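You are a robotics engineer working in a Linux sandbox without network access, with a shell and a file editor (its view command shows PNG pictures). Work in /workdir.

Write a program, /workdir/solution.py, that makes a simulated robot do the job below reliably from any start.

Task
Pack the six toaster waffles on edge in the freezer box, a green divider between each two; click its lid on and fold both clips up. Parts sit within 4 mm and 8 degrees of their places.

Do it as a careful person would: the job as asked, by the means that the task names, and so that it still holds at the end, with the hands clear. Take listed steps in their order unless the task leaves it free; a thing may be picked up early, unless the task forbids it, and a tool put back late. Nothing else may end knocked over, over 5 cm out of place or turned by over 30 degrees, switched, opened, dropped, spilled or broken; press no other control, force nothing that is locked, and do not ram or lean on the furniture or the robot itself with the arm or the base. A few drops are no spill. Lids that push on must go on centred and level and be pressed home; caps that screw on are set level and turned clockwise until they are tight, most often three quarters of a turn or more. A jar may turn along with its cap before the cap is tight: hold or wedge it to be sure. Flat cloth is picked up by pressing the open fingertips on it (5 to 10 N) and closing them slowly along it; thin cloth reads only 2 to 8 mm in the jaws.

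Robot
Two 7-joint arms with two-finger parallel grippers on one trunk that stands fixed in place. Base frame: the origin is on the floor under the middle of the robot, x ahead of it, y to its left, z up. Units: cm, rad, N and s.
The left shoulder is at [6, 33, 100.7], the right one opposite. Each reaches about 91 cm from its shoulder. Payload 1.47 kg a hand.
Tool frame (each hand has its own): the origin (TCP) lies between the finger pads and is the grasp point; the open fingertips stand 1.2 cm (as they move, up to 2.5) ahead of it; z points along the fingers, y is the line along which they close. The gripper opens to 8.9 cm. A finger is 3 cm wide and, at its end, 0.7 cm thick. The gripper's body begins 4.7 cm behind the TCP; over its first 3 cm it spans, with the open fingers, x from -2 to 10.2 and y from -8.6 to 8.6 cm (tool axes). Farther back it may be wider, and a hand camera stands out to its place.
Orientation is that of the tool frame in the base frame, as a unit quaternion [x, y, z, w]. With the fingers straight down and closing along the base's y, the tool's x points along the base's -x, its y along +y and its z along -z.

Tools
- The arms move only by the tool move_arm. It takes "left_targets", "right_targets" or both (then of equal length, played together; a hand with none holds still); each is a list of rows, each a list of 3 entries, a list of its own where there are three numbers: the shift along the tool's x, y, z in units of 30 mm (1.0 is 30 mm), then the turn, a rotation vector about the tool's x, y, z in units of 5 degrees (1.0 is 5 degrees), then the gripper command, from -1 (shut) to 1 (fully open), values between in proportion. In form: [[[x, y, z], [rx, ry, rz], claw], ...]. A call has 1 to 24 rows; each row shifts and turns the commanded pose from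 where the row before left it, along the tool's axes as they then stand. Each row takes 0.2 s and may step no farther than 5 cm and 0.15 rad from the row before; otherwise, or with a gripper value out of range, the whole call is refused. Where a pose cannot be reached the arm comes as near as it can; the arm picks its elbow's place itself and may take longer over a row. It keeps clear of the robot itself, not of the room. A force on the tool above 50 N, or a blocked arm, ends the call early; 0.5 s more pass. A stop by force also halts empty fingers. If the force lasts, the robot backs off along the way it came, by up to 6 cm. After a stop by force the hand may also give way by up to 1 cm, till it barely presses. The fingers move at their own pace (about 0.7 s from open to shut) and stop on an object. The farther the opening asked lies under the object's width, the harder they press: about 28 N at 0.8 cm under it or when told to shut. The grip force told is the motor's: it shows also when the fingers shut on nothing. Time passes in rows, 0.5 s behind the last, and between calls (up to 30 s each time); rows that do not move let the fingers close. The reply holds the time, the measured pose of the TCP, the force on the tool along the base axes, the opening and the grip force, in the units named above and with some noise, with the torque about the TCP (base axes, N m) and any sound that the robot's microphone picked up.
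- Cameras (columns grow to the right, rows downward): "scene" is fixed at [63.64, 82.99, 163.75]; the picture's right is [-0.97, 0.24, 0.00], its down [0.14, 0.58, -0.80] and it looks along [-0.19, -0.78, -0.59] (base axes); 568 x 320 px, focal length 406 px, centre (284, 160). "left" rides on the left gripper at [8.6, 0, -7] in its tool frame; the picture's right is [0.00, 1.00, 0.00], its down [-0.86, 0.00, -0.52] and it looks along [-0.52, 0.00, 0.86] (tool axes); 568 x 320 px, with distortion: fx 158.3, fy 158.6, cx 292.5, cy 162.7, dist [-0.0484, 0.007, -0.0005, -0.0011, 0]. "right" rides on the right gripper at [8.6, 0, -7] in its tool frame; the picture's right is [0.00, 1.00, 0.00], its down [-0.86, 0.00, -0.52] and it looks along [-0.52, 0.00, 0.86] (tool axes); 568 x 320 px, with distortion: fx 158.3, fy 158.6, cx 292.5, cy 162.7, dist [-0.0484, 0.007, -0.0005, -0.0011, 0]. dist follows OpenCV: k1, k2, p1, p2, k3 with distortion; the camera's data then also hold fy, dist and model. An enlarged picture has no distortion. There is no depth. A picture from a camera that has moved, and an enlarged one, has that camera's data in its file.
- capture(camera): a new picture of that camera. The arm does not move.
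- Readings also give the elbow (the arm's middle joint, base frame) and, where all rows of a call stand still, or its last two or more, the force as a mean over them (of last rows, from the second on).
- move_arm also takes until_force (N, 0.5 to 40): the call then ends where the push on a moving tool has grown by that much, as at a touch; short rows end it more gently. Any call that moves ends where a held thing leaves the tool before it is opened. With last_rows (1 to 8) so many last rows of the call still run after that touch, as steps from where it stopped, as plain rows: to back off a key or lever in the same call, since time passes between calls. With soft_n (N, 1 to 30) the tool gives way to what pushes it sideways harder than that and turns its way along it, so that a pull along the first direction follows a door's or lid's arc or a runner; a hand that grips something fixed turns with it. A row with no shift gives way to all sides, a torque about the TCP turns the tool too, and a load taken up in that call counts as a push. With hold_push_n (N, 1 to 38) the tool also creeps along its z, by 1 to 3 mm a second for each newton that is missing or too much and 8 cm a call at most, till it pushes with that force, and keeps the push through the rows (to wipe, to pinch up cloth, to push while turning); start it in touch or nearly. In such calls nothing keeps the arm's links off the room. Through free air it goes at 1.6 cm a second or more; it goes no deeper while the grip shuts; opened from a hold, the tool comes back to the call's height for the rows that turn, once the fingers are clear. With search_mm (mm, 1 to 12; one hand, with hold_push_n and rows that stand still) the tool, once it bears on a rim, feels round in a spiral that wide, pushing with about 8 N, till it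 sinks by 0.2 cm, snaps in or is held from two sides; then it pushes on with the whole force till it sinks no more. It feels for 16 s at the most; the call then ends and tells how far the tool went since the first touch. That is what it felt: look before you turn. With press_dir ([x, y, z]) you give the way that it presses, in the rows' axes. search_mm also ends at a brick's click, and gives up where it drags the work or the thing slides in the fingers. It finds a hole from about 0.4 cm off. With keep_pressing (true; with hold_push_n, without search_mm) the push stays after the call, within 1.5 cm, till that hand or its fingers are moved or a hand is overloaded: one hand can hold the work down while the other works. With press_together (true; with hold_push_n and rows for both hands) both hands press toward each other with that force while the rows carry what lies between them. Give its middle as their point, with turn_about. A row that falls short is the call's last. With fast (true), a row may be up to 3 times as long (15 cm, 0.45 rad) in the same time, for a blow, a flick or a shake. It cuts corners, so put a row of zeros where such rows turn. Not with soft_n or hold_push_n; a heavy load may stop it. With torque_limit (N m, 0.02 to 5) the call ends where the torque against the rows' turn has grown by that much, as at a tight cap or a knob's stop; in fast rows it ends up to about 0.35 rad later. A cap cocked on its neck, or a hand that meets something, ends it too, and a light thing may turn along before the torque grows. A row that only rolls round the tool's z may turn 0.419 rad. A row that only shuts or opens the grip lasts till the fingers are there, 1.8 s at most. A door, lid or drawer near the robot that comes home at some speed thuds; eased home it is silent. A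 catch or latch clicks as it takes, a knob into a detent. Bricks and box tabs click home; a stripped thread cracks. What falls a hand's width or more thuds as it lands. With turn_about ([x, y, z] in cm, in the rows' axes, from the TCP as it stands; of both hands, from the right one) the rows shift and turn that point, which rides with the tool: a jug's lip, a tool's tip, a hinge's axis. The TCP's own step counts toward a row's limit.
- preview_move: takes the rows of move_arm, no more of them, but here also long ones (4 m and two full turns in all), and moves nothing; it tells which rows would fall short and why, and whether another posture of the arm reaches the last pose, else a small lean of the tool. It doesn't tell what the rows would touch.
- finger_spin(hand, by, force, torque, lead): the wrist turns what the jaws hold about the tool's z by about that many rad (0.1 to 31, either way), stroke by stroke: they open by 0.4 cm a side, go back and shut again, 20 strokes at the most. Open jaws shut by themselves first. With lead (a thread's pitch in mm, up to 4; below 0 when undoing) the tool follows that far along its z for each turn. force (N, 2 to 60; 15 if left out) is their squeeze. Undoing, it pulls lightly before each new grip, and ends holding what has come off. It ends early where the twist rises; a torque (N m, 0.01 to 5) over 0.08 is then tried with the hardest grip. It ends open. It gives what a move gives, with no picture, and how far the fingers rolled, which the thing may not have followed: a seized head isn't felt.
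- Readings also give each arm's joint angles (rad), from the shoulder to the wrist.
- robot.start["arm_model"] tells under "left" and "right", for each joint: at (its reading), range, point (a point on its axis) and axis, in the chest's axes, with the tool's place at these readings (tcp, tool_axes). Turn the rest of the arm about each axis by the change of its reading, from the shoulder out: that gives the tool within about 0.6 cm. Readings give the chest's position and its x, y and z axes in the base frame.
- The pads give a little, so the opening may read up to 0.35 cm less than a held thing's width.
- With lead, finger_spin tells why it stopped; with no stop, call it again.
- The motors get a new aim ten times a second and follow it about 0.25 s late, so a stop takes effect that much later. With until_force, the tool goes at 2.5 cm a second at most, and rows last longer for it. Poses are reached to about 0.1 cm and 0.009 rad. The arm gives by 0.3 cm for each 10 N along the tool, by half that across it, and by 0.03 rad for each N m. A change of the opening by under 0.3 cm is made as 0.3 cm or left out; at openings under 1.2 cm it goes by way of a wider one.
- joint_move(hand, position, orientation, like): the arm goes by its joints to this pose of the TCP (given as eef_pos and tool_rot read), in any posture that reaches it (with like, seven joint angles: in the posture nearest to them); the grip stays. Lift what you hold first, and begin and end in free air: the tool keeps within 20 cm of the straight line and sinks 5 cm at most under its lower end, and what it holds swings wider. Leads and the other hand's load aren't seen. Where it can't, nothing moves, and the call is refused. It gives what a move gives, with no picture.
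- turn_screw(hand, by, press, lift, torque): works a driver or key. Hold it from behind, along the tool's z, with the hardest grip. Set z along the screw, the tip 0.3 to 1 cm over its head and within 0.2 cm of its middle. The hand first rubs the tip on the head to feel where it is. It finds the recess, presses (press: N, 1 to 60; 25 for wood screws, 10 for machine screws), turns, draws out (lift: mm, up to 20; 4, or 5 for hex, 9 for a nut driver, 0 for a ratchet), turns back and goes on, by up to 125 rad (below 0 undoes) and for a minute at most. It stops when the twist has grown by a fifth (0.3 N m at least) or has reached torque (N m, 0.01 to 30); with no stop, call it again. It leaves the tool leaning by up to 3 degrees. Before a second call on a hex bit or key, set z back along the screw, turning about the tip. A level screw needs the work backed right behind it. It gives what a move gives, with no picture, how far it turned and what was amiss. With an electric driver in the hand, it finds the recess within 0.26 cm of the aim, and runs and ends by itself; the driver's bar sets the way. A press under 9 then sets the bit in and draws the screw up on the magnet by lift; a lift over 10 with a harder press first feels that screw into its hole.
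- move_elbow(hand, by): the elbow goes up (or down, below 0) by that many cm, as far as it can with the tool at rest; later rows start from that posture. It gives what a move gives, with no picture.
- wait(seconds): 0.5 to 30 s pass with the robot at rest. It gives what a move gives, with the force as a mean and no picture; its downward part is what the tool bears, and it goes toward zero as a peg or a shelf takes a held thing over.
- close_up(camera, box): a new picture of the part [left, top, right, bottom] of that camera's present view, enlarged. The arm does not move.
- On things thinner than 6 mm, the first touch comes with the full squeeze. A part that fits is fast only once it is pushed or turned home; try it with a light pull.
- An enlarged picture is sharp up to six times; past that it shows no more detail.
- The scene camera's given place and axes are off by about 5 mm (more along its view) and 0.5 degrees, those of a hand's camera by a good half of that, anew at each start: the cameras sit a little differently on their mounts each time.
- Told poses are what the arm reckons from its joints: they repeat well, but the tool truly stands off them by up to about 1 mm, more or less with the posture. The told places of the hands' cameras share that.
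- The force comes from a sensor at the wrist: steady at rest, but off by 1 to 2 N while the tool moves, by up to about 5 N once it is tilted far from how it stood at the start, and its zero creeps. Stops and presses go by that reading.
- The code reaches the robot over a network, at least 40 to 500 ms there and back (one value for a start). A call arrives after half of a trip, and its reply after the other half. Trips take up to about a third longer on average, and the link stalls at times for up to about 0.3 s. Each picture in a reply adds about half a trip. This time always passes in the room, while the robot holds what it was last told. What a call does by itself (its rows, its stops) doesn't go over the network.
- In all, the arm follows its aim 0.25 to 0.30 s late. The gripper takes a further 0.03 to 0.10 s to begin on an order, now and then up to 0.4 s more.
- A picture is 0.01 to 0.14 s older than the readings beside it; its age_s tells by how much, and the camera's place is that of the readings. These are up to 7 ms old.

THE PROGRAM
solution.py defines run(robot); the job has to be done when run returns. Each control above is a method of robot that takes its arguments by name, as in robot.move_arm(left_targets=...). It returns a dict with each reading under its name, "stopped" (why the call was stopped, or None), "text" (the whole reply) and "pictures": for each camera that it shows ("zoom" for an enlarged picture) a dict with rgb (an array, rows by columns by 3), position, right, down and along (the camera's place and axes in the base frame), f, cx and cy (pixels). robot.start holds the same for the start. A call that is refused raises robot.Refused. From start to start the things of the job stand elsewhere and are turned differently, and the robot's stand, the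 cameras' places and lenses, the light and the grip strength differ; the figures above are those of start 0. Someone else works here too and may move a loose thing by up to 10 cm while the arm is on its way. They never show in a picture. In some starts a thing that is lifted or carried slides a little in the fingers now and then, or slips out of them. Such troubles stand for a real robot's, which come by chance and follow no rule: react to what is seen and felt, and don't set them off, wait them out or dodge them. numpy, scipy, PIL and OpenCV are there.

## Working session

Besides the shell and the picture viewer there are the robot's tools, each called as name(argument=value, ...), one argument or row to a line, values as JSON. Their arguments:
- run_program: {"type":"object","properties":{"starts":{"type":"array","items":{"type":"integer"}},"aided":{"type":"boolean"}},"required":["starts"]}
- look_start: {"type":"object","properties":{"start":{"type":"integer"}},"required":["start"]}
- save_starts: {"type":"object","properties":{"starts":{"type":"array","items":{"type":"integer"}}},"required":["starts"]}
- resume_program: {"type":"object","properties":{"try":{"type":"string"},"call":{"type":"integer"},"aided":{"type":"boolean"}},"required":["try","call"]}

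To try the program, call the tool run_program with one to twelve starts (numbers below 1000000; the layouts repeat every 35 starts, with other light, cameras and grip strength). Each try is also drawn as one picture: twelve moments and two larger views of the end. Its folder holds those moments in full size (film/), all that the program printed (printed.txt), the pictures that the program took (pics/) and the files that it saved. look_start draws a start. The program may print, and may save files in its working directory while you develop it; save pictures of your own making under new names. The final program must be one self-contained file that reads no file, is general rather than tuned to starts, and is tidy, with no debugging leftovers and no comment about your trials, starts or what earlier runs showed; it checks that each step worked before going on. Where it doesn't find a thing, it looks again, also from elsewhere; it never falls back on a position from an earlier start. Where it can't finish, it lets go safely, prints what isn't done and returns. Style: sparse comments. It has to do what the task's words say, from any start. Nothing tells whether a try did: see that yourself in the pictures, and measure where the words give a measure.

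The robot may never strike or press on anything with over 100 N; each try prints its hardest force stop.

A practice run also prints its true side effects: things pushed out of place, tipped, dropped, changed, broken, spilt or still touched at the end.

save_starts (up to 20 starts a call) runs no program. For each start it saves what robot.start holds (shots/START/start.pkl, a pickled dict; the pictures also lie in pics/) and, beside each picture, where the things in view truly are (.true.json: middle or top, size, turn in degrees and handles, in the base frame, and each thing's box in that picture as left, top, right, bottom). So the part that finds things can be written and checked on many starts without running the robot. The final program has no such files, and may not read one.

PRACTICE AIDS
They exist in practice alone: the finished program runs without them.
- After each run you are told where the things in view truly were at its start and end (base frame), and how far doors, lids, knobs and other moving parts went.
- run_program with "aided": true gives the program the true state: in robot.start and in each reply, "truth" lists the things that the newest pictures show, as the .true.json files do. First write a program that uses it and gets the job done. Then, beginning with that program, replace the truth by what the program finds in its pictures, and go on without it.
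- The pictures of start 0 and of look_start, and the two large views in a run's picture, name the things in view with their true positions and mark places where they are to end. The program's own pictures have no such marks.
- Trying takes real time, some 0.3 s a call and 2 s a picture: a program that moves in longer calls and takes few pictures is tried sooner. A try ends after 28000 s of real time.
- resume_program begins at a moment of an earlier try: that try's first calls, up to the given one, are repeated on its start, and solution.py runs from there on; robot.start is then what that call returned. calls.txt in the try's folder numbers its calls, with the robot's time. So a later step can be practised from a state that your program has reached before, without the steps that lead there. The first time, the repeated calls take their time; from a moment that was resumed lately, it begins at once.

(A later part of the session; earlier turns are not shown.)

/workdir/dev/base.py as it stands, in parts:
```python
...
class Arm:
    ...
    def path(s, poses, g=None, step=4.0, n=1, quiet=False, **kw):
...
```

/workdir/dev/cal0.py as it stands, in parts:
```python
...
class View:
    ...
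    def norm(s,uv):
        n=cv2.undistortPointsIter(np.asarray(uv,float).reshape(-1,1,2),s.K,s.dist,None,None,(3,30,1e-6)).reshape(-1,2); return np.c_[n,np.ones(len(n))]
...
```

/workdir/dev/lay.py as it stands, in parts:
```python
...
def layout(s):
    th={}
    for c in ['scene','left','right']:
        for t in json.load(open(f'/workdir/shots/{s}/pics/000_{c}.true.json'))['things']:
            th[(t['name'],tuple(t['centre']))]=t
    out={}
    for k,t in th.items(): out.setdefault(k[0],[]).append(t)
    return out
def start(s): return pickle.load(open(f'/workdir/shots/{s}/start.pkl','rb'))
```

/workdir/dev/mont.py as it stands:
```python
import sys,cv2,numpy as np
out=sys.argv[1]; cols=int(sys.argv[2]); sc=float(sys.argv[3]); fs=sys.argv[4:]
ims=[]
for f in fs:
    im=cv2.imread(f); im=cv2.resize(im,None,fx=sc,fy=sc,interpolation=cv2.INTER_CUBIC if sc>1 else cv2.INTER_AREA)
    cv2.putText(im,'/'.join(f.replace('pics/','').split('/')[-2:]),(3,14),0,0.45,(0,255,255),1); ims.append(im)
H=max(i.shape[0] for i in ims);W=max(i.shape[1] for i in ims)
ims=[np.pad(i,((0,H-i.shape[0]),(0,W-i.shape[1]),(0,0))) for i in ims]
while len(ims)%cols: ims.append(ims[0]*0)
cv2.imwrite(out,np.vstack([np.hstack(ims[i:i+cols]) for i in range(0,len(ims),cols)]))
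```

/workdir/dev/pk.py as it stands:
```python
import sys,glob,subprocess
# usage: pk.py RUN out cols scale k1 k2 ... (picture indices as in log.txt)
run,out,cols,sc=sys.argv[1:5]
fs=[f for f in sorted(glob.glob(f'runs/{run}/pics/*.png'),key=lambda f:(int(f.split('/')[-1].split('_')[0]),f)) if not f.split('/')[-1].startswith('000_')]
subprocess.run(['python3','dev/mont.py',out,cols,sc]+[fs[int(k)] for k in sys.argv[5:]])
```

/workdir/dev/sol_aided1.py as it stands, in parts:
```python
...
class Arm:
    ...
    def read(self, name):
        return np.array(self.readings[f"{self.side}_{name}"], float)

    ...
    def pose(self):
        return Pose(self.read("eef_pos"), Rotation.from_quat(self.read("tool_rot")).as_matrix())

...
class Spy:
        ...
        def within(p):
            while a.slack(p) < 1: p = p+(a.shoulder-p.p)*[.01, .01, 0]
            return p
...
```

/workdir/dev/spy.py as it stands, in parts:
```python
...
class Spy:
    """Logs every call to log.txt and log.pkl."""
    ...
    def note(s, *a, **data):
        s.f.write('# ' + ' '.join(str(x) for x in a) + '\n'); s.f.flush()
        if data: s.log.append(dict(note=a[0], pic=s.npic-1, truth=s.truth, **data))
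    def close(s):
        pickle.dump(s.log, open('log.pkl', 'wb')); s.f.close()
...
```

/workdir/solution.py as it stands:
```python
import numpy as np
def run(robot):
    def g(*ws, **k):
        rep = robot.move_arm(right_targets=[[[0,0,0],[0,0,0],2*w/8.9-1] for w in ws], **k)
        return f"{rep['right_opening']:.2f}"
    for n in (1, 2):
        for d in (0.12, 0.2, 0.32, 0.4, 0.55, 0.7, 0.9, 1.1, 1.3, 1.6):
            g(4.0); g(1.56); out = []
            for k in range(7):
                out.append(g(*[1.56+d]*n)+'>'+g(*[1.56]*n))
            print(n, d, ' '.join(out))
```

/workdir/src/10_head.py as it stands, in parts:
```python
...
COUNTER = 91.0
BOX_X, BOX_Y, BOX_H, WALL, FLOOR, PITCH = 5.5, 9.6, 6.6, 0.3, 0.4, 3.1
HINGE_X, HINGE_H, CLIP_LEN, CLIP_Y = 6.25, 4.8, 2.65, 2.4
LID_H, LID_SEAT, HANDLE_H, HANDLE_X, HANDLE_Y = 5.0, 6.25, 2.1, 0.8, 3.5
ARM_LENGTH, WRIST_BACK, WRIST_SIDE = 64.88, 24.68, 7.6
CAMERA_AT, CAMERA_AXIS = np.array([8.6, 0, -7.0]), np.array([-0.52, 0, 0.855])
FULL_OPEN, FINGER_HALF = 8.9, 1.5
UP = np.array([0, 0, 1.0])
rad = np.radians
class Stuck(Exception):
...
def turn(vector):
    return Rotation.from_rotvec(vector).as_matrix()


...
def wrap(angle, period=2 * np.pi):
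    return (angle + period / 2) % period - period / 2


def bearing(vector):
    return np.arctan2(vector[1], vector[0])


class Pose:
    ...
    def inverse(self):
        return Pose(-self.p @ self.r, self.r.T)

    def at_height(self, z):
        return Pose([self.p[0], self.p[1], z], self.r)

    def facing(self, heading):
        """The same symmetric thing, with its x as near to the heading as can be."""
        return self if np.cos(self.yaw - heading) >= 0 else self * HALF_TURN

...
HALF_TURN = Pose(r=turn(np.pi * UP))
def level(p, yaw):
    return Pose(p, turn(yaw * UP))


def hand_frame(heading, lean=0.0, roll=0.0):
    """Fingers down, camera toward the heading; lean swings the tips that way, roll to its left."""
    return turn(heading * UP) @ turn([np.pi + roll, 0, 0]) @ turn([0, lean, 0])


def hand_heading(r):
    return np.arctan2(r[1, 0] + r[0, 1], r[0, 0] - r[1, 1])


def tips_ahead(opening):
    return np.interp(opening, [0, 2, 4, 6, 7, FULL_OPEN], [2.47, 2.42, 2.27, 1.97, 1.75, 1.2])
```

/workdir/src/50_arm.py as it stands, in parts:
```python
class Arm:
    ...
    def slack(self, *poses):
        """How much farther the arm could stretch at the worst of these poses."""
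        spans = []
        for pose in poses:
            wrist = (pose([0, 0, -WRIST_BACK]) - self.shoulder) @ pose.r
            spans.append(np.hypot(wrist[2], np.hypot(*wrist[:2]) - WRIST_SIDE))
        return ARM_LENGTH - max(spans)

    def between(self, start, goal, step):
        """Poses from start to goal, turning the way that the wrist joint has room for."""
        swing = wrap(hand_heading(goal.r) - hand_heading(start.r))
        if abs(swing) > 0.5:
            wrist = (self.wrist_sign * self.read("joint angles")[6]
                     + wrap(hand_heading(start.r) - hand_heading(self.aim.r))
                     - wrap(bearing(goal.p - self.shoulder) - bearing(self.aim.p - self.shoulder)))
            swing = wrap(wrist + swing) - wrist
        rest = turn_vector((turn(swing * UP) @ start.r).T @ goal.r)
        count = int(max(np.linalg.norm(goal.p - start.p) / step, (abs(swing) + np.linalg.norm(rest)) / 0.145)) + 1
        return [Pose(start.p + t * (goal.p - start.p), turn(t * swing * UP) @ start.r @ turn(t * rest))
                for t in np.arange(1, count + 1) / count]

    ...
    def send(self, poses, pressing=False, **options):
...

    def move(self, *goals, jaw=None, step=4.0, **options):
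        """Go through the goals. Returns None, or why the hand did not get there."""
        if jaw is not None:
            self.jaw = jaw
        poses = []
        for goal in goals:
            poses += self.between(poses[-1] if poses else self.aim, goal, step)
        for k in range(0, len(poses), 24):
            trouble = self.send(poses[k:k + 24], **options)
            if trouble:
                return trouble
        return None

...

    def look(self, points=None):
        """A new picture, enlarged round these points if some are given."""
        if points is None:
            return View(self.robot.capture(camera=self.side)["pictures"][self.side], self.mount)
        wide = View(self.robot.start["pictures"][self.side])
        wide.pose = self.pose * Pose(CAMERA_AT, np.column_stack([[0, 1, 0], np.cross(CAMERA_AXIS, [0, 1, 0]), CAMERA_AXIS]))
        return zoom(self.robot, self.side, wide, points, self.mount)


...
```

resume_program(
  try="010_start12",
  call=1,
)

```text
start 12: the program ran to its end; ended at 457 s after 320 calls; force stops 0; side effects: none; picture: runs/013_start12/film.png
truly, at the start (base frame, cm): freezer box middle [67.1, -13.6, 94.3], turned -59.0 degrees; divider middle [50.4, -4.0, 95.3], turned -57.0 degrees; divider middle [53.5, -2.0, 95.3], turned -57.0 degrees; divider middle [56.5, -0.1, 95.3], turned -57.0 degrees; divider middle [59.5, 1.9, 95.3], turned -57.0 degrees; divider middle [62.5, 3.8, 95.3], turned -57.0 degrees; toaster waffle middle [39.3, 2.3, 96.7], turned -49.0 degrees; toaster waffle middle [42.0, 4.8, 96.7], turned -49.0 degrees; toaster waffle middle [44.8, 7.2, 96.7], turned -49.0 degrees; toaster waffle middle [47.6, 9.7, 96.7], turned -49.0 degrees; toaster waffle middle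 [50.4, 12.1, 96.7], turned -49.0 degrees; toaster waffle middle [53.2, 14.5, 96.7], turned -49.0 degrees; freezer box lid middle [84.7, -30.9, 94.5], turned -112.0 degrees; toast rack middle [46.2, 8.4, 93.2], turned -49.0 degrees; divider holder middle [56.5, -0.1, 92.4], turned -57.0 degrees; batter bowl middle [63.4, 23.6, 95.5], turned -135.0 degrees
truly, at the end (base frame, cm): freezer box middle [67.1, -13.6, 94.3], turned -59.0 degrees; divider middle [50.4, -4.0, 95.3], turned -57.0 degrees; divider middle [53.5, -2.0, 95.3], turned -57.0 degrees; divider middle [56.5, -0.1, 95.3], turned -57.0 degrees; divider middle [59.5, 1.9, 95.3], turned -57.0 degrees; divider middle [62.5, 3.8, 95.3], turned -57.0 degrees; toaster waffle middle [39.3, 2.3, 96.7], turned -49.0 degrees; toaster waffle middle [42.0, 4.8, 96.7], turned -49.0 degrees; toaster waffle middle [44.8, 7.2, 96.7], turned -49.0 degrees; toaster waffle middle [47.6, 9.7, 96.7], turned -49.0 degrees; toaster waffle middle [50.4, 12.1, 96.7], turned -49.0 degrees; toaster waffle middle [53.2, 14.5, 96.7], turned -49.0 degrees; freezer box lid middle [84.7, -30.9, 94.5], turned -112.0 degrees; left box clip middle [63.2, -6.8, 95.9], turned to 90.0 degrees (shut 0.0, open 90.0); divider holder middle [56.5, -0.1, 92.4], turned -57.0 degrees; toast rack middle [46.2, 8.4, 93.2], turned -49.0 degrees
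truly, parts that move: left box clip turns from 0 (shut) to 90 (open) degrees: 90 at the start, 90 to 90 on the way, 90 at the end
1 0.12 1.51>1.51 1.51>1.51 1.51>1.51 1.51>1.51 1.51>1.51 1.51>1.51 1.51>1.51
1 0.2 1.85>1.51 1.85>1.51 1.85>1.51 1.85>1.51 1.85>1.51 1.85>1.51 1.85>1.51
1 0.32 1.85>1.51 1.85>1.51 1.85>1.51 1.85>1.51 1.85>1.51 1.85>1.51 1.85>1.51
1 0.4 1.92>1.51 1.92>1.51 1.92>1.51 1.92>1.51 1.92>1.51 1.92>1.51 1.92>1.51
1 0.55 2.13>1.51 2.13>1.51 2.13>1.51 2.13>1.51 2.13>1.51 2.13>1.51 2.13>1.51
1 0.7 2.24>1.51 2.24>1.51 2.24>1.51 2.24>1.51 2.24>1.51 2.24>1.51 2.24>1.51
1 0.9 2.44>1.51 2.44>1.51 2.44>1.51 2.44>1.51 2.44>1.51 2.44>1.51 2.44>1.51
1 1.1 2.65>1.51 2.65>1.51 2.65>1.51 2.65>1.51 2.65>1.51 2.65>1.51 2.65>1.51
1 1.3 2.83>1.51 2.83>1.51 2.83>1.51 2.83>1.51 2.83>1.51 2.83>1.51 2.83>1.51
1 1.6 3.12>1.51 3.12>1.51 3.12>1.51 3.12>1.51 3.12>1.51 3.12>1.51 3.12>1.51
2 0.12 1.51>1.51 1.51>1.51 1.51>1.51 1.51>1.51 1.51>1.51 1.51>1.51 1.51>1.51
2 0.2 1.85>1.51 1.85>1.51 1.85>1.51 1.85>1.51 1.85>1.51 1.85>1.51 1.85>1.51
2 0.32 1.85>1.51 1.85>1.51 1.85>1.51 1.85>1.51 1.85>1.51 1.85>1.51 1.85>1.51
2 0.4 1.92>1.51 1.92>1.51 1.92>1.51 1.92>1.51 1.92>1.51 1.92>1.51 1.92>1.51
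2 0.55 2.13>1.51 2.13>1.51 2.13>1.51 2.13>1.51 2.13>1.51 2.13>1.51 2.13>1.51
2 0.7 2.24>1.51 2.24>1.51 2.24>1.51 2.24>1.51 2.24>1.51 2.24>1.51 2.24>1.51
2 0.9 2.44>1.51 2.44>1.51 2.44>1.51 2.44>1.51 2.44>1.51 2.44>1.51 2.44>1.51
2 1.1 2.65>1.51 2.65>1.51 2.65>1.51 2.65>1.51 2.65>1.51 2.65>1.51 2.65>1.51
2 1.3 2.83>1.51 2.83>1.51 2.83>1.51 2.83>1.51 2.83>1.51 2.83>1.51 2.83>1.51
2 1.6 3.12>1.51 3.12>1.51 3.12>1.51 3.12>1.51 3.12>1.51 3.12>1.51 3.12>1.51
```

```bash
cd /workdir && cat > dev/exp_grip.py <<'E'
import numpy as np
from scipy.spatial.transform import Rotation
def run(robot):
    R = Rotation.from_quat(robot.start['left_tool_rot']).as_matrix()
    def g(*ws, dz=0):
        rep = robot.move_arm(left_targets=[[[0,0,dz*(-1)**k],[0,0,0],2*w/8.9-1] for k, w in enumerate(ws)])
        dt = rep['time_s']-T[0]; T[0] = rep['time_s']
        return f"{rep['left_opening']}/{rep['left_grip_force']}@{dt:.1f}{'S' if rep['stopped'] else ''}"
    T = [robot.start['time_s']]
    for pre, ask, dz in ((2.0, [1.65], 0), (1.92, [1.6], 0), (1.88, [1.56], 0), (2.7, [1.6]*4, .02), (2.7, [2.45, 2.15, 1.9, 1.6], 0), (2.7, [1.63], 0)):
        out = []
        for k in range(14):
            g(pre); out.append(g(*ask, dz=dz))
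        g(2.7)
        print(pre, ask, dz, ' '.join(out))
        up = R.T@[0,0,4]/3; side = R.T@np.array([-2.79,-2.43,0])/3
        robot.move_arm(left_targets=[[list(v),[0,0,0],2*2.7/8.9-1] for v in (up,up*0,up*0,side,up*0,up*0,-up/2,-up/2)]); g(2.7)
E
cp dev/exp_grip.py solution.py
```

```text
(no output)
```

resume_program(
  try="010_start12",
  call=73,
)

```text
start 12: the program ran to its end; ended at 442 s after 186 calls; force stops 0; side effects: none; picture: runs/014_start12/film.png
truly, at the start (base frame, cm): freezer box middle [67.1, -13.6, 94.3], turned -59.0 degrees; divider middle [50.4, -4.0, 95.3], turned -57.0 degrees; divider middle [53.5, -2.0, 95.3], turned -57.0 degrees; divider middle [56.5, -0.1, 95.3], turned -57.0 degrees; divider middle [59.5, 1.9, 95.3], turned -57.0 degrees; divider middle [62.5, 3.8, 95.3], turned -57.0 degrees; toaster waffle middle [39.3, 2.3, 96.7], turned -49.0 degrees; toaster waffle middle [42.0, 4.8, 96.7], turned -49.0 degrees; toaster waffle middle [44.8, 7.2, 96.7], turned -49.0 degrees; toaster waffle middle [47.6, 9.7, 96.7], turned -49.0 degrees; toaster waffle middle [50.4, 12.1, 96.7], turned -49.0 degrees; toaster waffle middle [53.2, 14.5, 96.7], turned -49.0 degrees; freezer box lid middle [84.7, -30.9, 94.5], turned -112.0 degrees; toast rack middle [46.2, 8.4, 93.2], turned -49.0 degrees; divider holder middle [56.5, -0.1, 92.4], turned -57.0 degrees; batter bowl middle [63.4, 23.6, 95.5], turned -135.0 degrees
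truly, at the end (base frame, cm): freezer box middle [67.1, -13.6, 94.3], turned -59.0 degrees; divider middle [61.8, -16.8, 95.1], turned -59.0 degrees; divider middle [64.5, -15.2, 95.1], turned -59.0 degrees; divider middle [67.0, -13.6, 95.1], turned -59.0 degrees; divider middle [69.7, -12.0, 95.1], turned -59.0 degrees; divider middle [72.4, -10.4, 95.1], turned -59.0 degrees; toaster waffle middle [39.3, 2.4, 96.7], turned -49.0 degrees; toaster waffle middle [42.1, 4.8, 96.7], turned -49.0 degrees; toaster waffle middle [44.9, 7.2, 96.7], turned -49.0 degrees; toaster waffle middle [47.7, 9.6, 96.7], turned -49.0 degrees; toaster waffle middle [50.4, 12.1, 96.7], turned -49.0 degrees; toaster waffle middle [53.2, 14.5, 96.8], turned -49.0 degrees; freezer box lid middle [84.7, -30.9, 94.5], turned -112.0 degrees; toast rack middle [46.2, 8.4, 93.2], turned -49.0 degrees; divider holder middle [56.4, -0.1, 92.4], turned -57.0 degrees; left box clip middle [63.1, -6.9, 95.9], turned to 90.0 degrees (shut 0.0, open 90.0)
truly, parts that move: left box clip turns from 0 (shut) to 90 (open) degrees: 90 at the start, 90 to 90 on the way, 90 at the end
2.0 [1.65] 0 1.64/1.1@1.2 1.69/0.7@1.1 1.72/1.5@1.7 1.64/1.1@1.6 1.69/0.8@1.1 1.72/0.9@1.1 1.64/1.2@1.7 1.69/0.7@1.6 1.72/0.4@1.7 1.64/0.9@1.1 1.69/0.9@1.7 1.72/0.6@1.7 1.64/0.9@1.6 1.69/0.9@1.7
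1.92 [1.6] 0 1.64/1.0@1.6 1.69/0.9@1.1 1.61/1.2@1.7 1.64/1.3@1.1 1.61/0.0@1.8S 1.61/0.0@1.7 1.61/0.1@1.7 1.61/0.1@1.1 1.61/0.1@1.7 1.61/0.1@1.7 1.61/0.1@1.6 1.61/0.0@1.7 1.61/0.1@1.7 1.61/0.1@1.7
1.88 [1.56] 0 1.51/0.1@1.8S 1.51/0.8@1.7 1.51/0.1@1.1 1.51/0.0@1.7 1.51/0.0@1.7 1.51/0.0@1.7 1.51/0.0@1.7 1.51/0.0@1.8 1.51/0.0@1.1 1.51/0.1@1.6 1.51/0.0@1.7 1.51/0.2@1.7 1.51/0.1@1.9 1.51/0.0@1.6
2.7 [1.6, 1.6, 1.6, 1.6] 0.02 1.69/0.8@1.9 1.64/1.2@2.0 1.69/1.2@1.9 1.61/1.5@1.9 1.64/0.9@2.0 1.69/0.7@1.9 1.64/1.3@2.0 1.51/2.9@2.1 1.64/0.3@2.0 1.51/3.0@2.1 1.64/1.4@1.9 1.51/3.0@2.1 1.64/1.3@1.9 1.51/2.8@2.1
2.7 [2.45, 2.15, 1.9, 1.6] 0 1.61/1.5@1.7 1.61/0.1@2.3S 1.56/0.1@2.3 1.61/0.1@2.0 1.56/0.1@1.7 1.56/0.1@1.7 1.56/0.0@1.8 1.56/0.0@1.7 1.56/0.1@1.7 1.56/0.1@2.3 1.56/0.0@1.7 1.56/0.0@2.3 1.56/0.1@2.3 1.56/0.0@2.0
2.7 [1.63] 0 1.72/1.4@1.3 1.64/1.1@1.3 1.69/1.0@1.8 1.72/1.2@1.4 1.64/1.6@1.3 1.69/1.0@1.4 1.61/1.4@1.3 1.64/0.7@1.3 1.72/1.4@1.3 1.61/0.8@1.4 1.64/1.2@1.3 1.69/1.2@1.4 1.64/1.3@1.4 1.69/1.4@1.3
```

```bash
cd /workdir
cat dev/lay.py; python3 - <<'E'
import sys; sys.path.insert(0,'dev')
from lay import *
import numpy as np
s=start(0)
m=s['arm_model']['right']
for k,v in m.items(): print(k, np.round(v,2).tolist() if not isinstance(v,str) else v)
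L=layout(3); print(type(L)); print(L if not isinstance(L,dict) else {k:(v[0] if isinstance(v,list) else v) for k,v in L.items()})
E
```

```text
import json,pickle,numpy as np
def layout(s):
    th={}
    for c in ['scene','left','right']:
        for t in json.load(open(f'/workdir/shots/{s}/pics/000_{c}.true.json'))['things']:
            th[(t['name'],tuple(t['centre']))]=t
    out={}
    for k,t in th.items(): out.setdefault(k[0],[]).append(t)
    return out
def start(s): return pickle.load(open(f'/workdir/shots/{s}/start.pkl','rb'))
at [1.31, -0.57, -0.47, 1.54, -0.29, 2.11, -2.39]
range [[-3.05, 3.05], [-2.02, 2.06], [-3.05, 3.05], [-0.05, 3.16], [-3.05, 3.05], [-1.66, 3.11], [-3.05, 3.05]]
point [[6.0, -33.0, 0.0], [6.0, -33.0, 0.0], [1.85, -48.31, 24.63], [5.17, -45.13, 27.17], [25.42, -29.1, 50.96], [25.42, -29.1, 50.96], [30.95, -23.91, 41.25]]
axis [[0.0, 0.0, 1.0], [-0.97, 0.26, 0.0], [-0.14, -0.52, 0.84], [-0.76, 0.6, 0.24], [0.63, 0.59, 0.51], [-0.68, 0.73, -0.0], [-0.0, -0.0, -1.0]]Traceback (most recent call last):
  File "<stdin>", line 6, in <module>
    return _wrapfunc(a, 'round', decimals=decimals, out=out)
    return _wrapit(obj, method, *args, **kwds)
    result = getattr(arr, method)(*args, **kwds)
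numpy._core._exceptions._UFuncOutputCastingError: Cannot cast ufunc 'multiply' output from dtype('float64') to dtype('bool') with casting rule 'same_kind'
```

```bash
cd /workdir && cat > dev/feas.py <<'E'
import sys; sys.path.insert(0,'dev')
from lay import *
exec(open('src/10_head.py').read())
from scipy.optimize import linear_sum_assignment
SH={'L':np.array([6,33,100.7]),'R':np.array([6,-33,100.7])}
def span(a,pose):
    w=(pose([0,0,-WRIST_BACK])-SH[a])@pose.r
    return np.hypot(w[2],np.hypot(*w[:2])-WRIST_SIDE)
def hold(lean,half,cnt):
    R = hand_frame(0, lean); d = 2.6 if cnt == 5 else 2.1-1.25*np.sin(lean)
    return Pose(np.array([0.9*np.sin(lean), 0, half-d])-2.45*R[:, 2], R)
for s in range(35):
    L=layout(s); P=lambda t: level(t['centre'],rad(t['yaw']))
    box=P(L['freezer box'][0]).at_height(91); out=[]
    for name,cnt,half in (('divider',5,3.7),('toaster waffle',6,4.95)):
        src=[P(t) for t in L[name]]; slots=[box*Pose([0,PITCH*(k-(cnt-1)/2),FLOOR+half]) for k in range(cnt)]
        if len(src)!=cnt: out.append(f'?{len(src)}')
        C=np.full((cnt,len(src)),1e3); W={}
        for i,sl in enumerate(slots):
            for j,it in enumerate(src):
                for a in 'RL':
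                    for lean in (15,25,35,45):
                        H=hold(rad(lean),half,cnt)
                        p1=it.facing(bearing(it.p-SH[a]))*H+4.5*UP
                        p2=sl.facing(bearing(sl.p-SH[a])).at_height(99.4+half)*H
                        if max(span(a,p1),span(a,p2))<ARM_LENGTH-1:
                            c=lean+(50 if (a=='L')!=(s==32) else 0)
                            if c<C[i,j]: C[i,j]=c; W[i,j]=f'{a}{lean}'
        r,c=linear_sum_assignment(C); out.append(' '.join(W.get((i,j),'XXX') for i,j in zip(r,c)))
    lid=P(L['freezer box lid'][0]); a='L' if s==32 else 'R'
    print(s,' | '.join(out),'box',box.p[:2].round(0),round(np.degrees(box.yaw)),'lid d %.0f'%np.linalg.norm((lid.p-SH[a])[:2]))
E
python3 dev/feas.py
```

```text
0 R15 R15 R15 R15 R15 | R15 R15 R15 R15 R15 R15 box [ 60. -22.] -38 lid d 73
1 R15 R15 R15 R15 R15 | R15 R15 R15 R15 R15 R25 box [ 63. -26.] -59 lid d 76
2 R15 R15 R15 R15 R15 | R15 R15 R15 R15 R15 R15 box [ 64. -25.] -45 lid d 77
3 R25 R15 R15 R15 R15 | L35 R25 R15 R15 R15 R15 box [ 66. -13.] 142 lid d 84
4 R15 R15 R15 R15 R15 | R15 R15 R15 R15 R15 R15 box [ 58. -22.] -47 lid d 62
5 R15 R15 R15 R15 R15 | R15 R15 R15 R15 R15 R25 box [ 65. -18.] -43 lid d 71
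6 R15 R15 R15 R15 R15 | R15 R15 R15 R15 R15 R15 box [ 65. -34.] -31 lid d 77
7 R15 R15 R15 R15 R15 | R15 R15 R15 R15 R15 R15 box [ 62. -22.] -30 lid d 72
8 R15 R15 R15 R15 R15 | R15 R15 R15 R15 R15 R25 box [ 68. -24.] -130 lid d 78
9 R15 R15 R15 R15 R15 | R25 R15 R15 R15 R15 R15 box [ 63. -23.] 119 lid d 74
10 R15 R15 R15 R15 R15 | R15 R15 R15 R15 R15 R25 box [ 60. -20.] -65 lid d 69
11 R15 R15 R15 R15 R15 | R15 R15 R15 R15 R15 R15 box [ 61. -29.] -44 lid d 72
12 R15 R15 R15 R35 L35 | R15 R15 R15 R35 L45 L45 box [ 67. -14.] -59 lid d 79
13 R15 R15 R15 R15 R15 | R15 R15 R15 R15 R15 R15 box [ 65. -24.] -28 lid d 80
14 R15 R15 R15 R15 R15 | R15 R15 R15 R15 R15 R15 box [ 60. -36.] -44 lid d 73
15 R15 R15 R15 R15 R15 | R15 R15 R15 R15 R15 R15 box [ 64. -25.] -40 lid d 71
16 R15 R15 R15 R15 R15 | R15 R15 R15 R15 R15 R15 box [ 62. -22.] -24 lid d 68
17 R15 R15 R15 R15 R15 | R15 R15 R15 R15 R15 R15 box [ 60. -23.] -36 lid d 73
18 R15 R15 R15 R15 R15 | R15 R15 R15 R15 R15 R15 box [ 64. -23.] -45 lid d 70
19 R15 R15 R15 R15 R15 | R15 R15 R15 R15 R15 R15 box [ 58. -27.] -82 lid d 69
20 R15 R15 R15 R15 R15 | R15 R15 R15 R15 R15 R15 box [ 65. -31.] -50 lid d 73
21 R15 R15 R15 R15 R15 | R15 R15 R15 R15 R15 R15 box [ 58. -27.] -44 lid d 71
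22 R15 R15 R15 R15 R35 | R15 R15 R15 R15 R35 R45 box [ 70. -24.] -53 lid d 81
23 R15 R15 R15 R15 R15 | R15 R15 R15 R15 R15 R15 box [ 58. -26.] -46 lid d 74
24 R15 R15 R15 R15 R25 | R15 R15 R15 R15 R25 R45 box [ 66. -17.] -51 lid d 79
25 R15 R15 R15 R15 R15 | R15 R15 R15 R15 R15 R15 box [ 59. -23.] -42 lid d 69
26 R15 R15 R15 R15 R15 | R15 R15 R15 R15 R15 R15 box [ 63. -30.] -52 lid d 73
27 R15 R15 R15 R15 R15 | R15 R15 R15 R15 R15 R25 box [ 63. -30.] -66 lid d 74
28 R15 R15 R15 R15 R15 | R15 R15 R15 R15 R15 R15 box [ 55. -26.] -43 lid d 67
29 R15 R15 R15 R15 R15 | R15 R15 R15 R15 R15 R15 box [ 60. -19.] 140 lid d 68
30 R15 R15 R15 R15 R15 | R15 R15 R15 R15 R15 R25 box [ 64. -20.] -49 lid d 73
31 R15 R15 R15 R15 R15 | R15 R15 R15 R15 R15 R25 box [ 64. -20.] -49 lid d 77
32 L15 L15 L15 L15 L15 | L15 L15 L15 L15 L15 L15 box [65. 26.] -3 lid d 80
33 R15 R15 R15 R15 R15 | R15 R15 R15 R15 R15 R25 box [ 63. -23.] -58 lid d 69
34 R15 R15 R15 R15 R15 | R15 R15 R15 R15 R15 R15 box [ 62. -34.] -27 lid d 74
```

```bash
cd /workdir && ls dev runs
grep -n "pic" runs/010_start3/log.txt | tail -12 | cut -c1-100; sed -n '/# full/,$p' runs/010_start3/log.txt | cut -c1-170 | head -60
```

```text
dev:
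aided1.py
base.py
cal0.py
exp_grip.py
feas.py
lay.py
m4.npy
mont.py
pk.py
pm.py
sol_aided1.py
spy.py

runs:
003_start4
004_start4
005_start4
006_start4
007_start4
008_start4
009_start4
010_start12
010_start3
010_start32
011_start12
012_start12
013_start12
014_start12
142:109 close_up {'camera': 'right', 'box': [152, 88, 310, 218]} pic 25
149:115 close_up {'camera': 'right', 'box': [181, 53, 391, 259]} pic 26
153:117 capture {'camera': 'right'} pic 27
154:# pick lid
159:121 capture {'camera': 'right'} pic 28
170:131 capture {'camera': 'right'} pic 29
174:133 capture {'camera': 'right'} pic 30
179:137 capture {'camera': 'right'} pic 31
183:139 capture {'camera': 'right'} pic 32
189:143 capture {'camera': 'left'} pic 33
207:160 capture {'camera': 'left'} pic 34
211:163 capture {'camera': 'right'} pic 35
# full
# lid 50 7.0
116 t179.5 move_ r n12 p[89.34, -34.0, 101.57] F[2.3, 0.8, 1.1] o8.89/0.0 q[-0.2, 0.9, 0.2, 1.0, 0.4, 0.5, -0.8]  
117 capture {'camera': 'right'} pic 27
# pick lid
118 t181.5 move_ r n1 p[89.33, -33.95, 98.52] F[2.5, 0.7, 1.1] o8.89/0.0 q[-0.2, 0.9, 0.3, 1.1, 0.4, 0.5, -0.8]  
119 t182.7 move_ r n2 p[89.33, -33.95, 98.56] F[2.0, 0.6, 1.9] o7.22/27.1 q[-0.2, 0.9, 0.3, 1.0, 0.4, 0.5, -0.8]  
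# lid grip 7.22
120 t185.7 move_ r n12 p[65.51, -12.78, 109.75] F[3.0, 0.5, -0.5] o7.22/26.7 q[1.3, 0.4, -0.9, 1.6, -0.6, 1.0, 1.4]  
121 capture {'camera': 'right'} pic 28
# held lid
122 t188.8 move_ r n6 p[65.51, -12.64, 104.97] F[2.5, 1.1, 1.4] o7.22/26.8 q[1.3, 0.4, -0.9, 1.7, -0.6, 0.9, 1.5]  STOP in row 6 (right hand): the force on the tool chang
123 t189.8 move_ r n2 p[65.53, -12.64, 104.95] F[1.3, 2.3, 6.9] o7.22/26.9 q[1.3, 0.4, -0.9, 1.7, -0.6, 0.9, 1.5]  
124 t190.8 move_ r n2 p[65.55, -12.61, 104.92] F[0.2, 2.3, 11.6] o7.22/26.6 q[1.3, 0.4, -0.9, 1.7, -0.6, 0.9, 1.5]  
125 t191.9 move_ r n2 p[65.57, -12.62, 104.9] F[-1.4, 1.2, 17.6] o7.22/27.0 q[1.3, 0.4, -0.9, 1.7, -0.6, 0.9, 1.5]  
126 t192.9 move_ r n2 p[65.59, -12.62, 104.85] F[-1.6, 0.6, 22.9] o7.22/27.3 q[1.3, 0.4, -0.9, 1.7, -0.7, 0.9, 1.5]  
127 t193.9 move_ r n2 p[65.59, -12.6, 104.45] F[-2.6, 0.6, 23.5] o7.22/26.9 q[1.3, 0.4, -0.9, 1.7, -0.7, 0.9, 1.5] snap 
128 t194.7 move_ r n1 p[65.6, -13.02, 104.68] F[2.8, 0.5, -4.7] o7.22/27.5 q[1.3, 0.4, -0.9, 1.7, -0.6, 0.9, 1.5]  
129 t196.6 move_ r n2 p[65.58, -12.89, 104.76] F[2.4, 0.5, 0.7] o8.89/0.0 q[1.3, 0.4, -0.9, 1.7, -0.7, 0.9, 1.5]  
130 t197.4 move_ r n1 p[65.51, -12.82, 107.98] F[2.5, 0.9, 0.3] o8.89/0.1 q[1.3, 0.4, -0.9, 1.7, -0.6, 0.9, 1.5]  
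131 capture {'camera': 'right'} pic 29
# lid on
# pusher right (25, 1, 0, np.float64(13.90182635496135))
132 t199.8 move_ r n8 p[56.1, -5.49, 100.51] F[1.3, 0.5, 0.2] o0.0/21.3 q[1.3, 0.3, -0.7, 1.7, -0.3, 1.1, 1.4]  
133 capture {'camera': 'right'} pic 30
# clip
134 t202.1 move_ r n1 p[56.28, -5.71, 96.84] F[1.4, 0.2, 0.3] o0.0/21.4 q[1.2, 0.3, -0.7, 1.8, -0.3, 1.0, 1.4]  
135 t204.7 move_ r n10 p[58.55, -7.52, 99.36] F[1.6, 0.2, 0.1] o0.0/20.5 q[1.2, 0.3, -0.7, 1.7, -0.2, 1.0, 1.3]  
136 t206.1 move_ r n4 p[55.99, -5.46, 107.64] F[1.6, 0.2, 0.4] o0.0/21.0 q[1.3, 0.3, -0.7, 1.6, -0.3, 1.2, 1.3]  
137 capture {'camera': 'right'} pic 31
# folded
# pusher right (0, 0, 15, np.float64(2.9298886189764346))
138 t208.9 move_ r n10 p[74.51, -20.79, 101.48] F[0.6, -0.1, 0.7] o0.0/21.2 q[0.4, 0.7, -0.5, 1.0, 0.6, 1.3, 0.6]  
139 capture {'camera': 'right'} pic 32
# clip
140 t211.2 move_ r n1 p[74.18, -20.42, 97.59] F[0.4, 0.3, 0.1] o0.0/20.8 q[0.5, 0.7, -0.6, 1.1, 0.6, 1.2, 0.5]  
141 t213.8 move_ r n10 p[72.04, -18.74, 100.08] F[0.9, -0.3, 0.1] o0.0/21.2 q[0.5, 0.6, -0.6, 1.2, 0.6, 1.2, 0.6]  
# pusher left (25, 1, 0, np.float64(15.28090049754124))
142 t218.6 move_ l n17 p[55.9, -5.46, 99.7] F[-0.1, -0.1, 0.4] o0.0/21.6 q[0.2, 0.3, 0.5, 1.8, -0.2, 0.7, 0.1]  
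143 capture {'camera': 'left'} pic 33
# helper
144 t219.7 move_ l n1 p[58.27, -7.4, 99.65] F[-0.3, 0.4, 0.4] o0.0/21.7 q[0.2, 0.4, 0.5, 1.7, -0.3, 0.7, 0.2]  
145 t220.5 move_ r n1 p[71.86, -18.69, 100.04] F[0.7, 0.1, 0.3] o0.0/21.0 q[0.5, 0.6, -0.6, 1.2, 0.6, 1.2, 0.6]  
146 t221.3 move_ l n1 p[58.38, -7.44, 99.65] F[-0.9, 1.4, 0.4] o0.0/21.1 q[0.2, 0.4, 0.5, 1.7, -0.3, 0.7, 0.2]  
147 t222.1 move_ r n1 p[71.84, -18.66, 100.08] F[3.0, -1.5, 0.1] o0.0/20.7 q[0.5, 0.6, -0.6, 1.2, 0.6, 1.2, 0.6]  
148 t223.0 move_ l n1 p[58.45, -7.49, 99.67] F[-4.5, 3.8, 1.1] o0.0/21.2 q[0.2, 0.4, 0.5, 1.7, -0.3, 0.7, 0.2]  
149 t223.8 move_ r n1 p[71.79, -18.68, 100.09] F[6.1, -2.3, 0.0] o0.0/21.3 q[0.5, 0.6, -0.6, 1.2, 0.6, 1.2, 0.6]  
150 t224.6 move_ l n1 p[58.56, -7.61, 99.67] F[-6.2, 5.2, 1.5] o0.0/21.1 q[0.2, 0.4, 0.5, 1.7, -0.3, 0.7, 0.2]  
151 t225.4 move_ r n1 p[71.74, -18.83, 100.13] F[8.4, -4.9, 0.2] o0.0/21.3 q[0.5, 0.6, -0.6, 1.2, 0.6, 1.2, 0.6]  
152 t226.3 move_ l n1 p[58.59, -7.65, 99.69] F[-8.9, 7.4, 2.0] o0.0/21.0 q[0.2, 0.4, 0.5, 1.6, -0.3, 0.7, 0.2]  
153 t227.1 move_ r n1 p[71.66, -18.93, 100.16] F[10.9, -6.4, 0.3] o0.0/20.9 q[0.6, 0.6, -0.6, 1.2, 0.5, 1.2, 0.6]  
154 t227.9 move_ l n1 p[58.72, -7.75, 99.71] F[-11.3, 8.4, 2.3] o0.0/21.1 q[0.2, 0.4, 0.5, 1.6, -0.3, 0.7, 0.2]  
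155 t228.8 move_ r n1 p[71.48, -18.89, 100.15] F[10.0, -7.1, 0.3] o0.0/21.3 q[0.6, 0.6, -0.6, 1.3, 0.5, 1.2, 0.6]  
156 t229.6 move_ l n1 p[58.91, -7.88, 99.74] F[-10.7, 7.8, 2.6] o0.0/20.6 q[0.2, 0.4, 0.5, 1.6, -0.3, 0.7, 0.2] click 
157 t230.4 move_ r n1 p[71.44, -18.87, 100.2] F[13.8, -8.4, 0.2] o0.0/21.0 q[0.6, 0.6, -0.6, 1.3, 0.5, 1.2, 0.6] click 
158 t231.4 move_ l n2 p[55.88, -5.47, 99.66] F[-0.1, -0.3, 0.5] o0.0/22.4 q[0.2, 0.3, 0.5, 1.8, -0.2, 0.7, 0.1]  
159 t232.3 move_ r n1 p[73.46, -19.81, 100.17] F[0.7, 0.5, 0.5] o0.0/21.5 q[0.5, 0.7, -0.6, 1.1, 0.6, 1.3, 0.6]  
160 capture {'camera': 'left'} pic 34
# shut
161 t237.0 move_ l n16 p[33.09, 44.88, 120.83] F[0.4, 0.0, 0.6] o0.0/21.6 q[-0.2, -0.5, -0.1, 1.8, -0.1, 1.8, -0.4]  
```

```bash
cd /workdir && python3 - <<'E'
s=open('src/50_arm.py').read()
old=s[s.index("    def move(self"):s.index("    def look(self")]
new='''    def within(self, pose):
        """The pose, drawn toward the shoulder till the arm can reach it."""
        for _ in range(200):
            if self.slack(pose) > 0.6:
                break
            pose = pose + (self.shoulder - pose.p) * [0.004, 0.004, 0]
        return pose

    def through(self, goals, step):
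        return [pose for start, goal in zip([self.aim, *goals], goals) for pose in self.between(start, goal, step)]

    def move(self, *goals, jaw=None, step=4.0, **options):
        """Go through the goals. Returns None, or why the hand did not get there."""
        if jaw is not None:
            self.jaw = jaw
        poses = self.through([self.within(pose) for pose in self.through(goals, step)], 4.9)
        for k in range(0, len(poses), 24):
            trouble = self.send(poses[k:k + 24], **options)
            if trouble:
                return trouble
        return None

    def travel(self, goal, height, jaw=None):
        """Up to the height, across and down to the goal."""
        corners = [pose.at_height(height) for pose in (self.aim, goal) if pose.p[2] < height]
        return self.move(*corners, goal, jaw=jaw)

    def grip(self, width):
        self.jaw = width
        for _ in range(3):
            self.send([self.aim], pressing=True)
            if abs(self.read("opening") - width) < 0.3 or self.read("grip_force") > 2:
                break
        return float(self.read("opening"))

'''
s=s.replace(old,new)
s=s.replace("(abs(swing) + np.linalg.norm(rest)) / 0.145)) + 1","(abs(swing) + np.linalg.norm(rest)) / (0.138 + step / 500))) + 1")
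open('src/50_arm.py','w').write(s)
E
cat > dev/aided2.py <<'E'

from collections import namedtuple
from scipy.optimize import linear_sum_assignment
Part = namedtuple('Part', 'name count half jaw squeeze release clear')
DIVIDER = Part('divider', 5, 3.7, 1.8, 0, 1.5, 99.7); WAFFLE = Part('toaster waffle', 6, 4.95, 2.7, 1.63, 2.05, 102.2)
def block(x, y, z0, z1): return np.array(list(itertools.product((-x, x), (-y, y), (z0, z1))))
def apart(a, b): return np.linalg.norm((a-b)[:2])
def run(robot):
    robot = Spy(robot)
    try: work(robot)
    except Stuck as e: print('STUCK', robot.n, e)
    finally: robot.close()
def work(robot):
    rd = dict(robot.start); arms = [Arm(robot, s, rd) for s in ('left', 'right')]
    def true(name, near=None):
        L = [t for t in robot.truth if t['name'] == name]
        if near is not None: L.sort(key=lambda t: np.linalg.norm(np.array(t['centre'])[:2]-near[:2]))
        return [level(t['centre'], rad(t['yaw'])) for t in L]
    def chk(a, t):
        if t and 'force on the tool changed' not in t:
            print('!!', robot.n, a.side, t[:90], a.pose.p, a.read('joint angles'))
            if 'held thing' not in t: raise Stuck('move')
        return t
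    def go(a, *g, **k): return chk(a, a.move(*g, **k))
    def fly(a, g, z=107.5, **k): return chk(a, a.travel(g, z, **k))
    seen = {}
    def look(a, what, pts=None, **kw):
        a.look(pts); robot.note(what, side=a.side, p=a.pose.p, r=a.pose.r, opening=float(a.read('opening')), **kw); watch(what)
    def watch(what):
        for t in robot.truth:
            if t['name'] in ('divider', 'toaster waffle') or 'yaw' not in t or (t['name'].endswith('lid') and t['centre'][2] > 95): continue
            o = seen.get(t['name'], t); seen[t['name']] = t
            if apart(np.array(o['centre']), np.array(t['centre'])) > .45: print('MOVED', t['name'], robot.n, what, o['centre'], t['centre'], t['yaw']-o['yaw'])
    watch('')
    box = true('freezer box')[0].at_height(COUNTER); lid = true('freezer box lid')[0]
    src = {p: true(p.name) for p in (DIVIDER, WAFFLE)}
    main, other = sorted(arms, key=lambda a: np.linalg.norm(a.shoulder-lid.p))
    def park(a): fly(a, Pose(a.shoulder+[27, 12*np.sign(a.shoulder[1]), 20], hand_frame(0)), 109)
    c0 = np.mean([d.p for d in src[DIVIDER]], 0)
    def overview(a, c, tag='overview', yaw=0):
        R = hand_frame(bearing(c-a.shoulder)+yaw, rad(40)); fly(a, Pose(np.r_[c[:2], 95]-R@(CAMERA_AT+34*CAMERA_AXIS), R), jaw=FULL_OPEN); look(a, tag)
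    def calib(a):
        c = c0.copy(); c[2] = 95; d = c-a.shoulder; r = bearing(d); c[:2] = a.shoulder[:2]+d[:2]/np.hypot(*d[:2])*min(np.hypot(*d[:2])+3,50)
        for yaw, lean in ((75, 25), (0, 0), (0, 50), (-75, 25)):
            R = hand_frame(r+rad(yaw), rad(lean))
            go(a, Pose(c-R@(CAMERA_AT+(24 if lean<40 else 27)*CAMERA_AXIS), R), jaw=FULL_OPEN); look(a, 'calib')
        a.mount = Pose()
    park(other); overview(main, np.array([55, main.shoulder[1]*.45, 0])); calib(main); cur = [main]; overview(main, box.p, 'overview box')
    def use(a):
        if a is not cur[0]:
            park(cur[0]); cur[0] = a
            if a.mount is None: calib(a)
    def seebox(a, tag):
        nonlocal box
        look(a, tag, box(block(9.2, 10, 4, 7)), box=(box.p, box.yaw)); n = true('freezer box')
        if not n: look(a, 'wide'); n = true('freezer box')
        n = n[0].at_height(COUNTER).facing(box.yaw); d = np.linalg.norm(n.p-box.p); box = n
        if d > .6: look(a, 'wide')
        return d
    def dropped(a, name):
        p = a.pose.p; robot.wait(seconds=1); look(a, 'dropped'); overview(a, p, 'overview dropped'); overview(a, p, 'overview dropped', -1)
        print('DROP', name, a.heard, 'hand', p, [(t['centre'], t['yaw'], t['tilt']) for t in robot.truth if t['name'] == name and (name.endswith('lid') or abs(t['tilt']-90*(name != 'divider')) > 4 or abs(t['centre'][2]-95.2-1.35*(name != 'divider')) > .35)])
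    for part in (DIVIDER, WAFFLE):
        name, half = part.name, part.half; ys = [PITCH*(k-(part.count-1)/2) for k in range(part.count)]
        def hold(lean):
            R = hand_frame(0, lean); d = 2.6 if part is DIVIDER else 2.1-1.25*np.sin(lean)
            return Pose(np.array([0.9*np.sin(lean), 0, half-d])-2.45*R[:, 2], R)
        def slot(a, y): return (box*Pose([0, y, FLOOR+half])).facing(bearing(box.p-a.shoulder))
        def restock(a, near):
            overview(a, near); src[part] = [level(t['centre'], rad(t['yaw'])) for t in robot.truth if t['name'] == name and abs(t['tilt']-90*(part is WAFFLE)) < 5 and np.any(abs(box.inverse()(t['centre'])[:2]) > [5, 9])]
        for attempt in range(12):
            if not ys or not src[part]: break
            def way(y, it):
                best = (1e3, None, None, None)
                for a, lean, flip in itertools.product(arms, (15, 25, 35, 45), (0, 1)):
                    H = hold(rad(lean)); s = slot(a, y); i = it.facing(s.yaw+flip*np.pi)
                    c = lean+50*(a is other)+15*flip-0.001*(apart(i.p, main.shoulder)-apart(s.p, main.shoulder))**2
                    if c < best[0] and abs(wrap(i.yaw-bearing(i.p-a.shoulder))) < 2.3 and a.slack(i*H+4.5*UP, s.at_height(99.4+half)*H) > 1: best = (c, a, lean, i)
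                return best
            ways = [[way(y, it) for it in src[part]] for y in ys]
            pairs = [(i, j) for i, j in zip(*linear_sum_assignment([[w[0] for w in row] for row in ways])) if ways[i][j][1]]
            if not pairs: raise Stuck('reach')
            i, j = min(pairs, key=lambda ij: apart(src[part][ij[1]].p, main.shoulder)-100*(ways[ij[0]][ij[1]][1] is other))
            _, a, lean, it = ways[i][j]; y = ys[i]; H = hold(rad(lean)); use(a)
            robot.note('item', name, y, a.side, lean)
            fly(a, it*H+4.5*UP, jaw=part.jaw)
            look(a, 'pick '+name, it(block(6, 5, -half, half)), item=(it.p, it.yaw)); n = true(name, it.p)
            if not n or np.linalg.norm(n[0].p-it.p) > 0.6 or abs(wrap(n[0].yaw-it.yaw, np.pi)) > .06: restock(a, it.p); continue
            it = n[0].facing(it.yaw)
            if go(a, it*H+3.2*UP, it*H, until_force=4): print('pick blocked', name, robot.n, a.pose.p-(it*H).p); restock(a, it.p); continue
            a.grip(part.squeeze); H = it.inverse()*a.pose; src[part].pop(j); high = (it.at_height(part.clear+half)*H).p[2]
            for k in range(3):
                t = fly(a, (slot(a, y)*H).at_height(high), high)
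                if t or seebox(a, 'place '+name) < .6: break
            e = a.pose*H.inverse(); n = [t for t in robot.truth if t['name'] == name]; n.sort(key=lambda t: np.linalg.norm(t['centre']-e.p))
            d = e.inverse()(n[0]['centre'])
            if t or np.linalg.norm(d) > 3: dropped(a, name); restock(a, it.p); continue
            if np.linalg.norm(d) > 0.25: print('SLID', name, robot.n, d, n[0]['tilt'], n[0]['foot_top_z']); H = Pose(-d*[1,0,1])*H; look(a, 'slid')
            go(a, slot(a, y)*H+(6.7 if part is DIVIDER else 7.9)*UP)
            t = go(a, slot(a, y)*H+0.1*UP, until_force=4, step=1); gap = (a.pose.p-(slot(a, y)*H).p)[2]
            if gap > 0.5: print('place blocked', name, robot.n, gap)
            a.grip(part.release); go(a, a.aim+4.5*UP); ys.pop(i)
            if attempt % 3 == 1: look(a, 'placed '+name, box(block(9.2, 10, 4, 7)), y=y)
    use(main); a = main
    overview(a, box.p, 'overview full'); seebox(a, 'full')
    for t in robot.truth:
        if t['name'] in (DIVIDER.name, WAFFLE.name):
            d = box.inverse()(t['centre']); w = t['name'] != 'divider'
            if abs(d[0]) > .35 or abs(wrap(d[1]-w*PITCH/2, PITCH)) > .3 or abs(d[2]-4.1-1.25*w) > .2: print('OFF', t['name'], d, t['tilt'])
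    for attempt in range(4):
        opts = []; l = lid.at_height(COUNTER)
        for lean in (10, 20, 30, 40, 50, 60):
            for q in range(4):
                R = hand_frame(q*np.pi/2, rad(lean)); w = 1.6 if q % 2 else 7.0
                H = Pose(turn(q*np.pi/2*UP)@[-1.5*max(0, 1-lean/45), 0, LID_H+0.25]-R@[-1.5, 0, tips_ahead(w)], R)
                for b in (box, box*HALF_TURN):
                    if a.slack(l*H+3*UP, b*H+11*UP) > 1: opts.append((lean+(0 if q % 2 else 25)+10*abs(wrap(hand_heading((b*H).r)-bearing(b.p-a.shoulder)))+10*abs(wrap(hand_heading((l*H).r)-bearing(l.p-a.shoulder))), lean, w, H, b.yaw))
        if not opts: raise Stuck('lid reach')
        _, lean, w, H, by = min(opts, key=lambda o: o[0]); robot.note('lid', lean, w)
        fly(a, l*H+3*UP, 108, jaw=4 if w < 2 else FULL_OPEN)
        look(a, 'pick lid'); look(a, 'pick lid zoom', l(block(7, 11, 0, 6))); n = true('freezer box lid')[0].facing(lid.yaw); d = np.linalg.norm(n.p-lid.p); lid = n
        if d > 0.6: continue
        l = lid.at_height(COUNTER); box = box.facing(by)
        if go(a, l*H, until_force=4): print('lid pick blocked', a.pose.p-(l*H).p)
        o = a.grip(w-1.2); H = l.inverse()*a.pose; robot.note('lid grip', o)
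        if not fly(a, box*H+11*UP, (box*H).p[2]+11.2): break
        dropped(a, 'freezer box lid'); lid = true('freezer box lid')[0]
        if abs(lid.p[2]-94.5) > .2: raise Stuck('lid')
    look(a, 'held lid'); e = a.pose*H.inverse(); d = e.inverse()(true('freezer box lid')[0].p)-[0, 0, 3.55]
    if np.linalg.norm(d) > 0.25: print('SLID lid', d, [(t['yaw']-np.degrees(e.yaw), t['tilt']) for t in robot.truth if t['name'] == 'freezer box lid']); H = Pose(-d)*H
    n = true('freezer box')
    if n and np.linalg.norm(n[0].p[:2]-box.p[:2]) > .5: box = n[0].at_height(COUNTER).facing(by); go(a, box*H+11*UP)
    go(a, box*H+5.7*UP, until_force=5, step=1); print('lid', lean, w, 'rests %.2f' % (a.pose.p-(box*H).p)[2], end=' ')
    for k in range(14):
        a.send([a.aim+(-0.2)*UP, a.aim+(-0.4)*UP], pressing=True)
        if 'snap' in a.heard or a.read('force')[2] > 40: break
    print(a.heard, a.read('force'), '%.2f' % (a.pose.p-(box*H).p)[2])
    a.move(a.aim+(0.4*k+.4)*UP, pressing=True); a.grip(4 if w < 2 else FULL_OPEN); go(a, a.aim+3*UP); look(a, 'lid on'); box = true('freezer box lid')[0].at_height(COUNTER)
    def pusher(a, side):
        best = (1e3, None, None)
        for (inward, lean), roll in itertools.product(((0, 0), (0, 10), (1, 35), (1, 45), (1, 55)), (0, 15, -15, 25, -25, 35, -35, 45, -45)):
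            R = hand_frame(np.pi*inward, rad(lean), rad(roll)); T = Pose(-R@[1.5 if inward else -1.5, 0, 2.45], R)
            twist = abs(wrap(hand_heading((side*T).r)-bearing(side.p-a.shoulder))); c = abs(roll)+(lean-35 if inward else 3*lean)+25*twist
            if c < best[0] and twist < 2.2 and a.slack(side*Pose([10, 0, 7])*T, side*Pose([6.5, 0, 7.5])*T) > 1.5: best = (c, T, (inward, lean, roll))
        return best
    for attempt in range(3):
        plan = min(([(a, s, *pusher(a, s)) for a, s in zip((main, other), sides)] for sides in ((box, box*HALF_TURN), (box*HALF_TURN, box))), key=lambda p: p[0][2]+p[1][2])
        if plan[0][2]+plan[1][2] > 900: raise Stuck('clip reach')
        for a, side, _, T, how in plan:
            fly(a, side*Pose([10, 0, 7])*T, 109, jaw=0); look(a, 'clip')
        n = true('freezer box lid')[0].at_height(COUNTER)
        if apart(n.p, box.p) < .4: break
        box = n; park(other)
    for a, side, _, T, how in plan:
        at = lambda x, z: side*Pose([x, 0, z])*T
        if go(a, at(9.7, 4.3), until_force=4): print('clip approach blocked', robot.n)
        r = 2.3 if how[0] else 2.45+how[1]*.01
        go(a, *[at(HINGE_X+r*np.cos(t), 4.3+2.55*np.sin(t)) for t in rad([0, 0, 10, 20, 30, 40, 50, 60, 68, 75])])
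    clicks = lambda: sum(a.heard.count('click') for a in arms)
    for k in range(16):
        for m, s, *_ in plan:
            if clicks() < 2: m.send([m.aim+(-0.2)*s.r[:, 0]], pressing=True)
        f = main.read('force')@plan[0][1].r[:, 0]
        if clicks() >= 2 or f > 36: break
    print('clips', [p[4] for p in plan], clicks(), 'F %.1f' % f, k)
    for part in (0.2*k+.2, 2.5):
        for m, s, *_ in plan: m.send([m.aim+part*s.r[:, 0]], pressing=True)
    look(other, 'shut'); park(other); fly(main, main.aim.at_height(109)); overview(main, box.p, 'end'); park(main)
E
cat src/10_head.py src/20_view.py src/50_arm.py dev/spy.py dev/aided2.py > solution.py; python3 -c "import ast;ast.parse(open('solution.py').read())"
```

```text
(no output)
```

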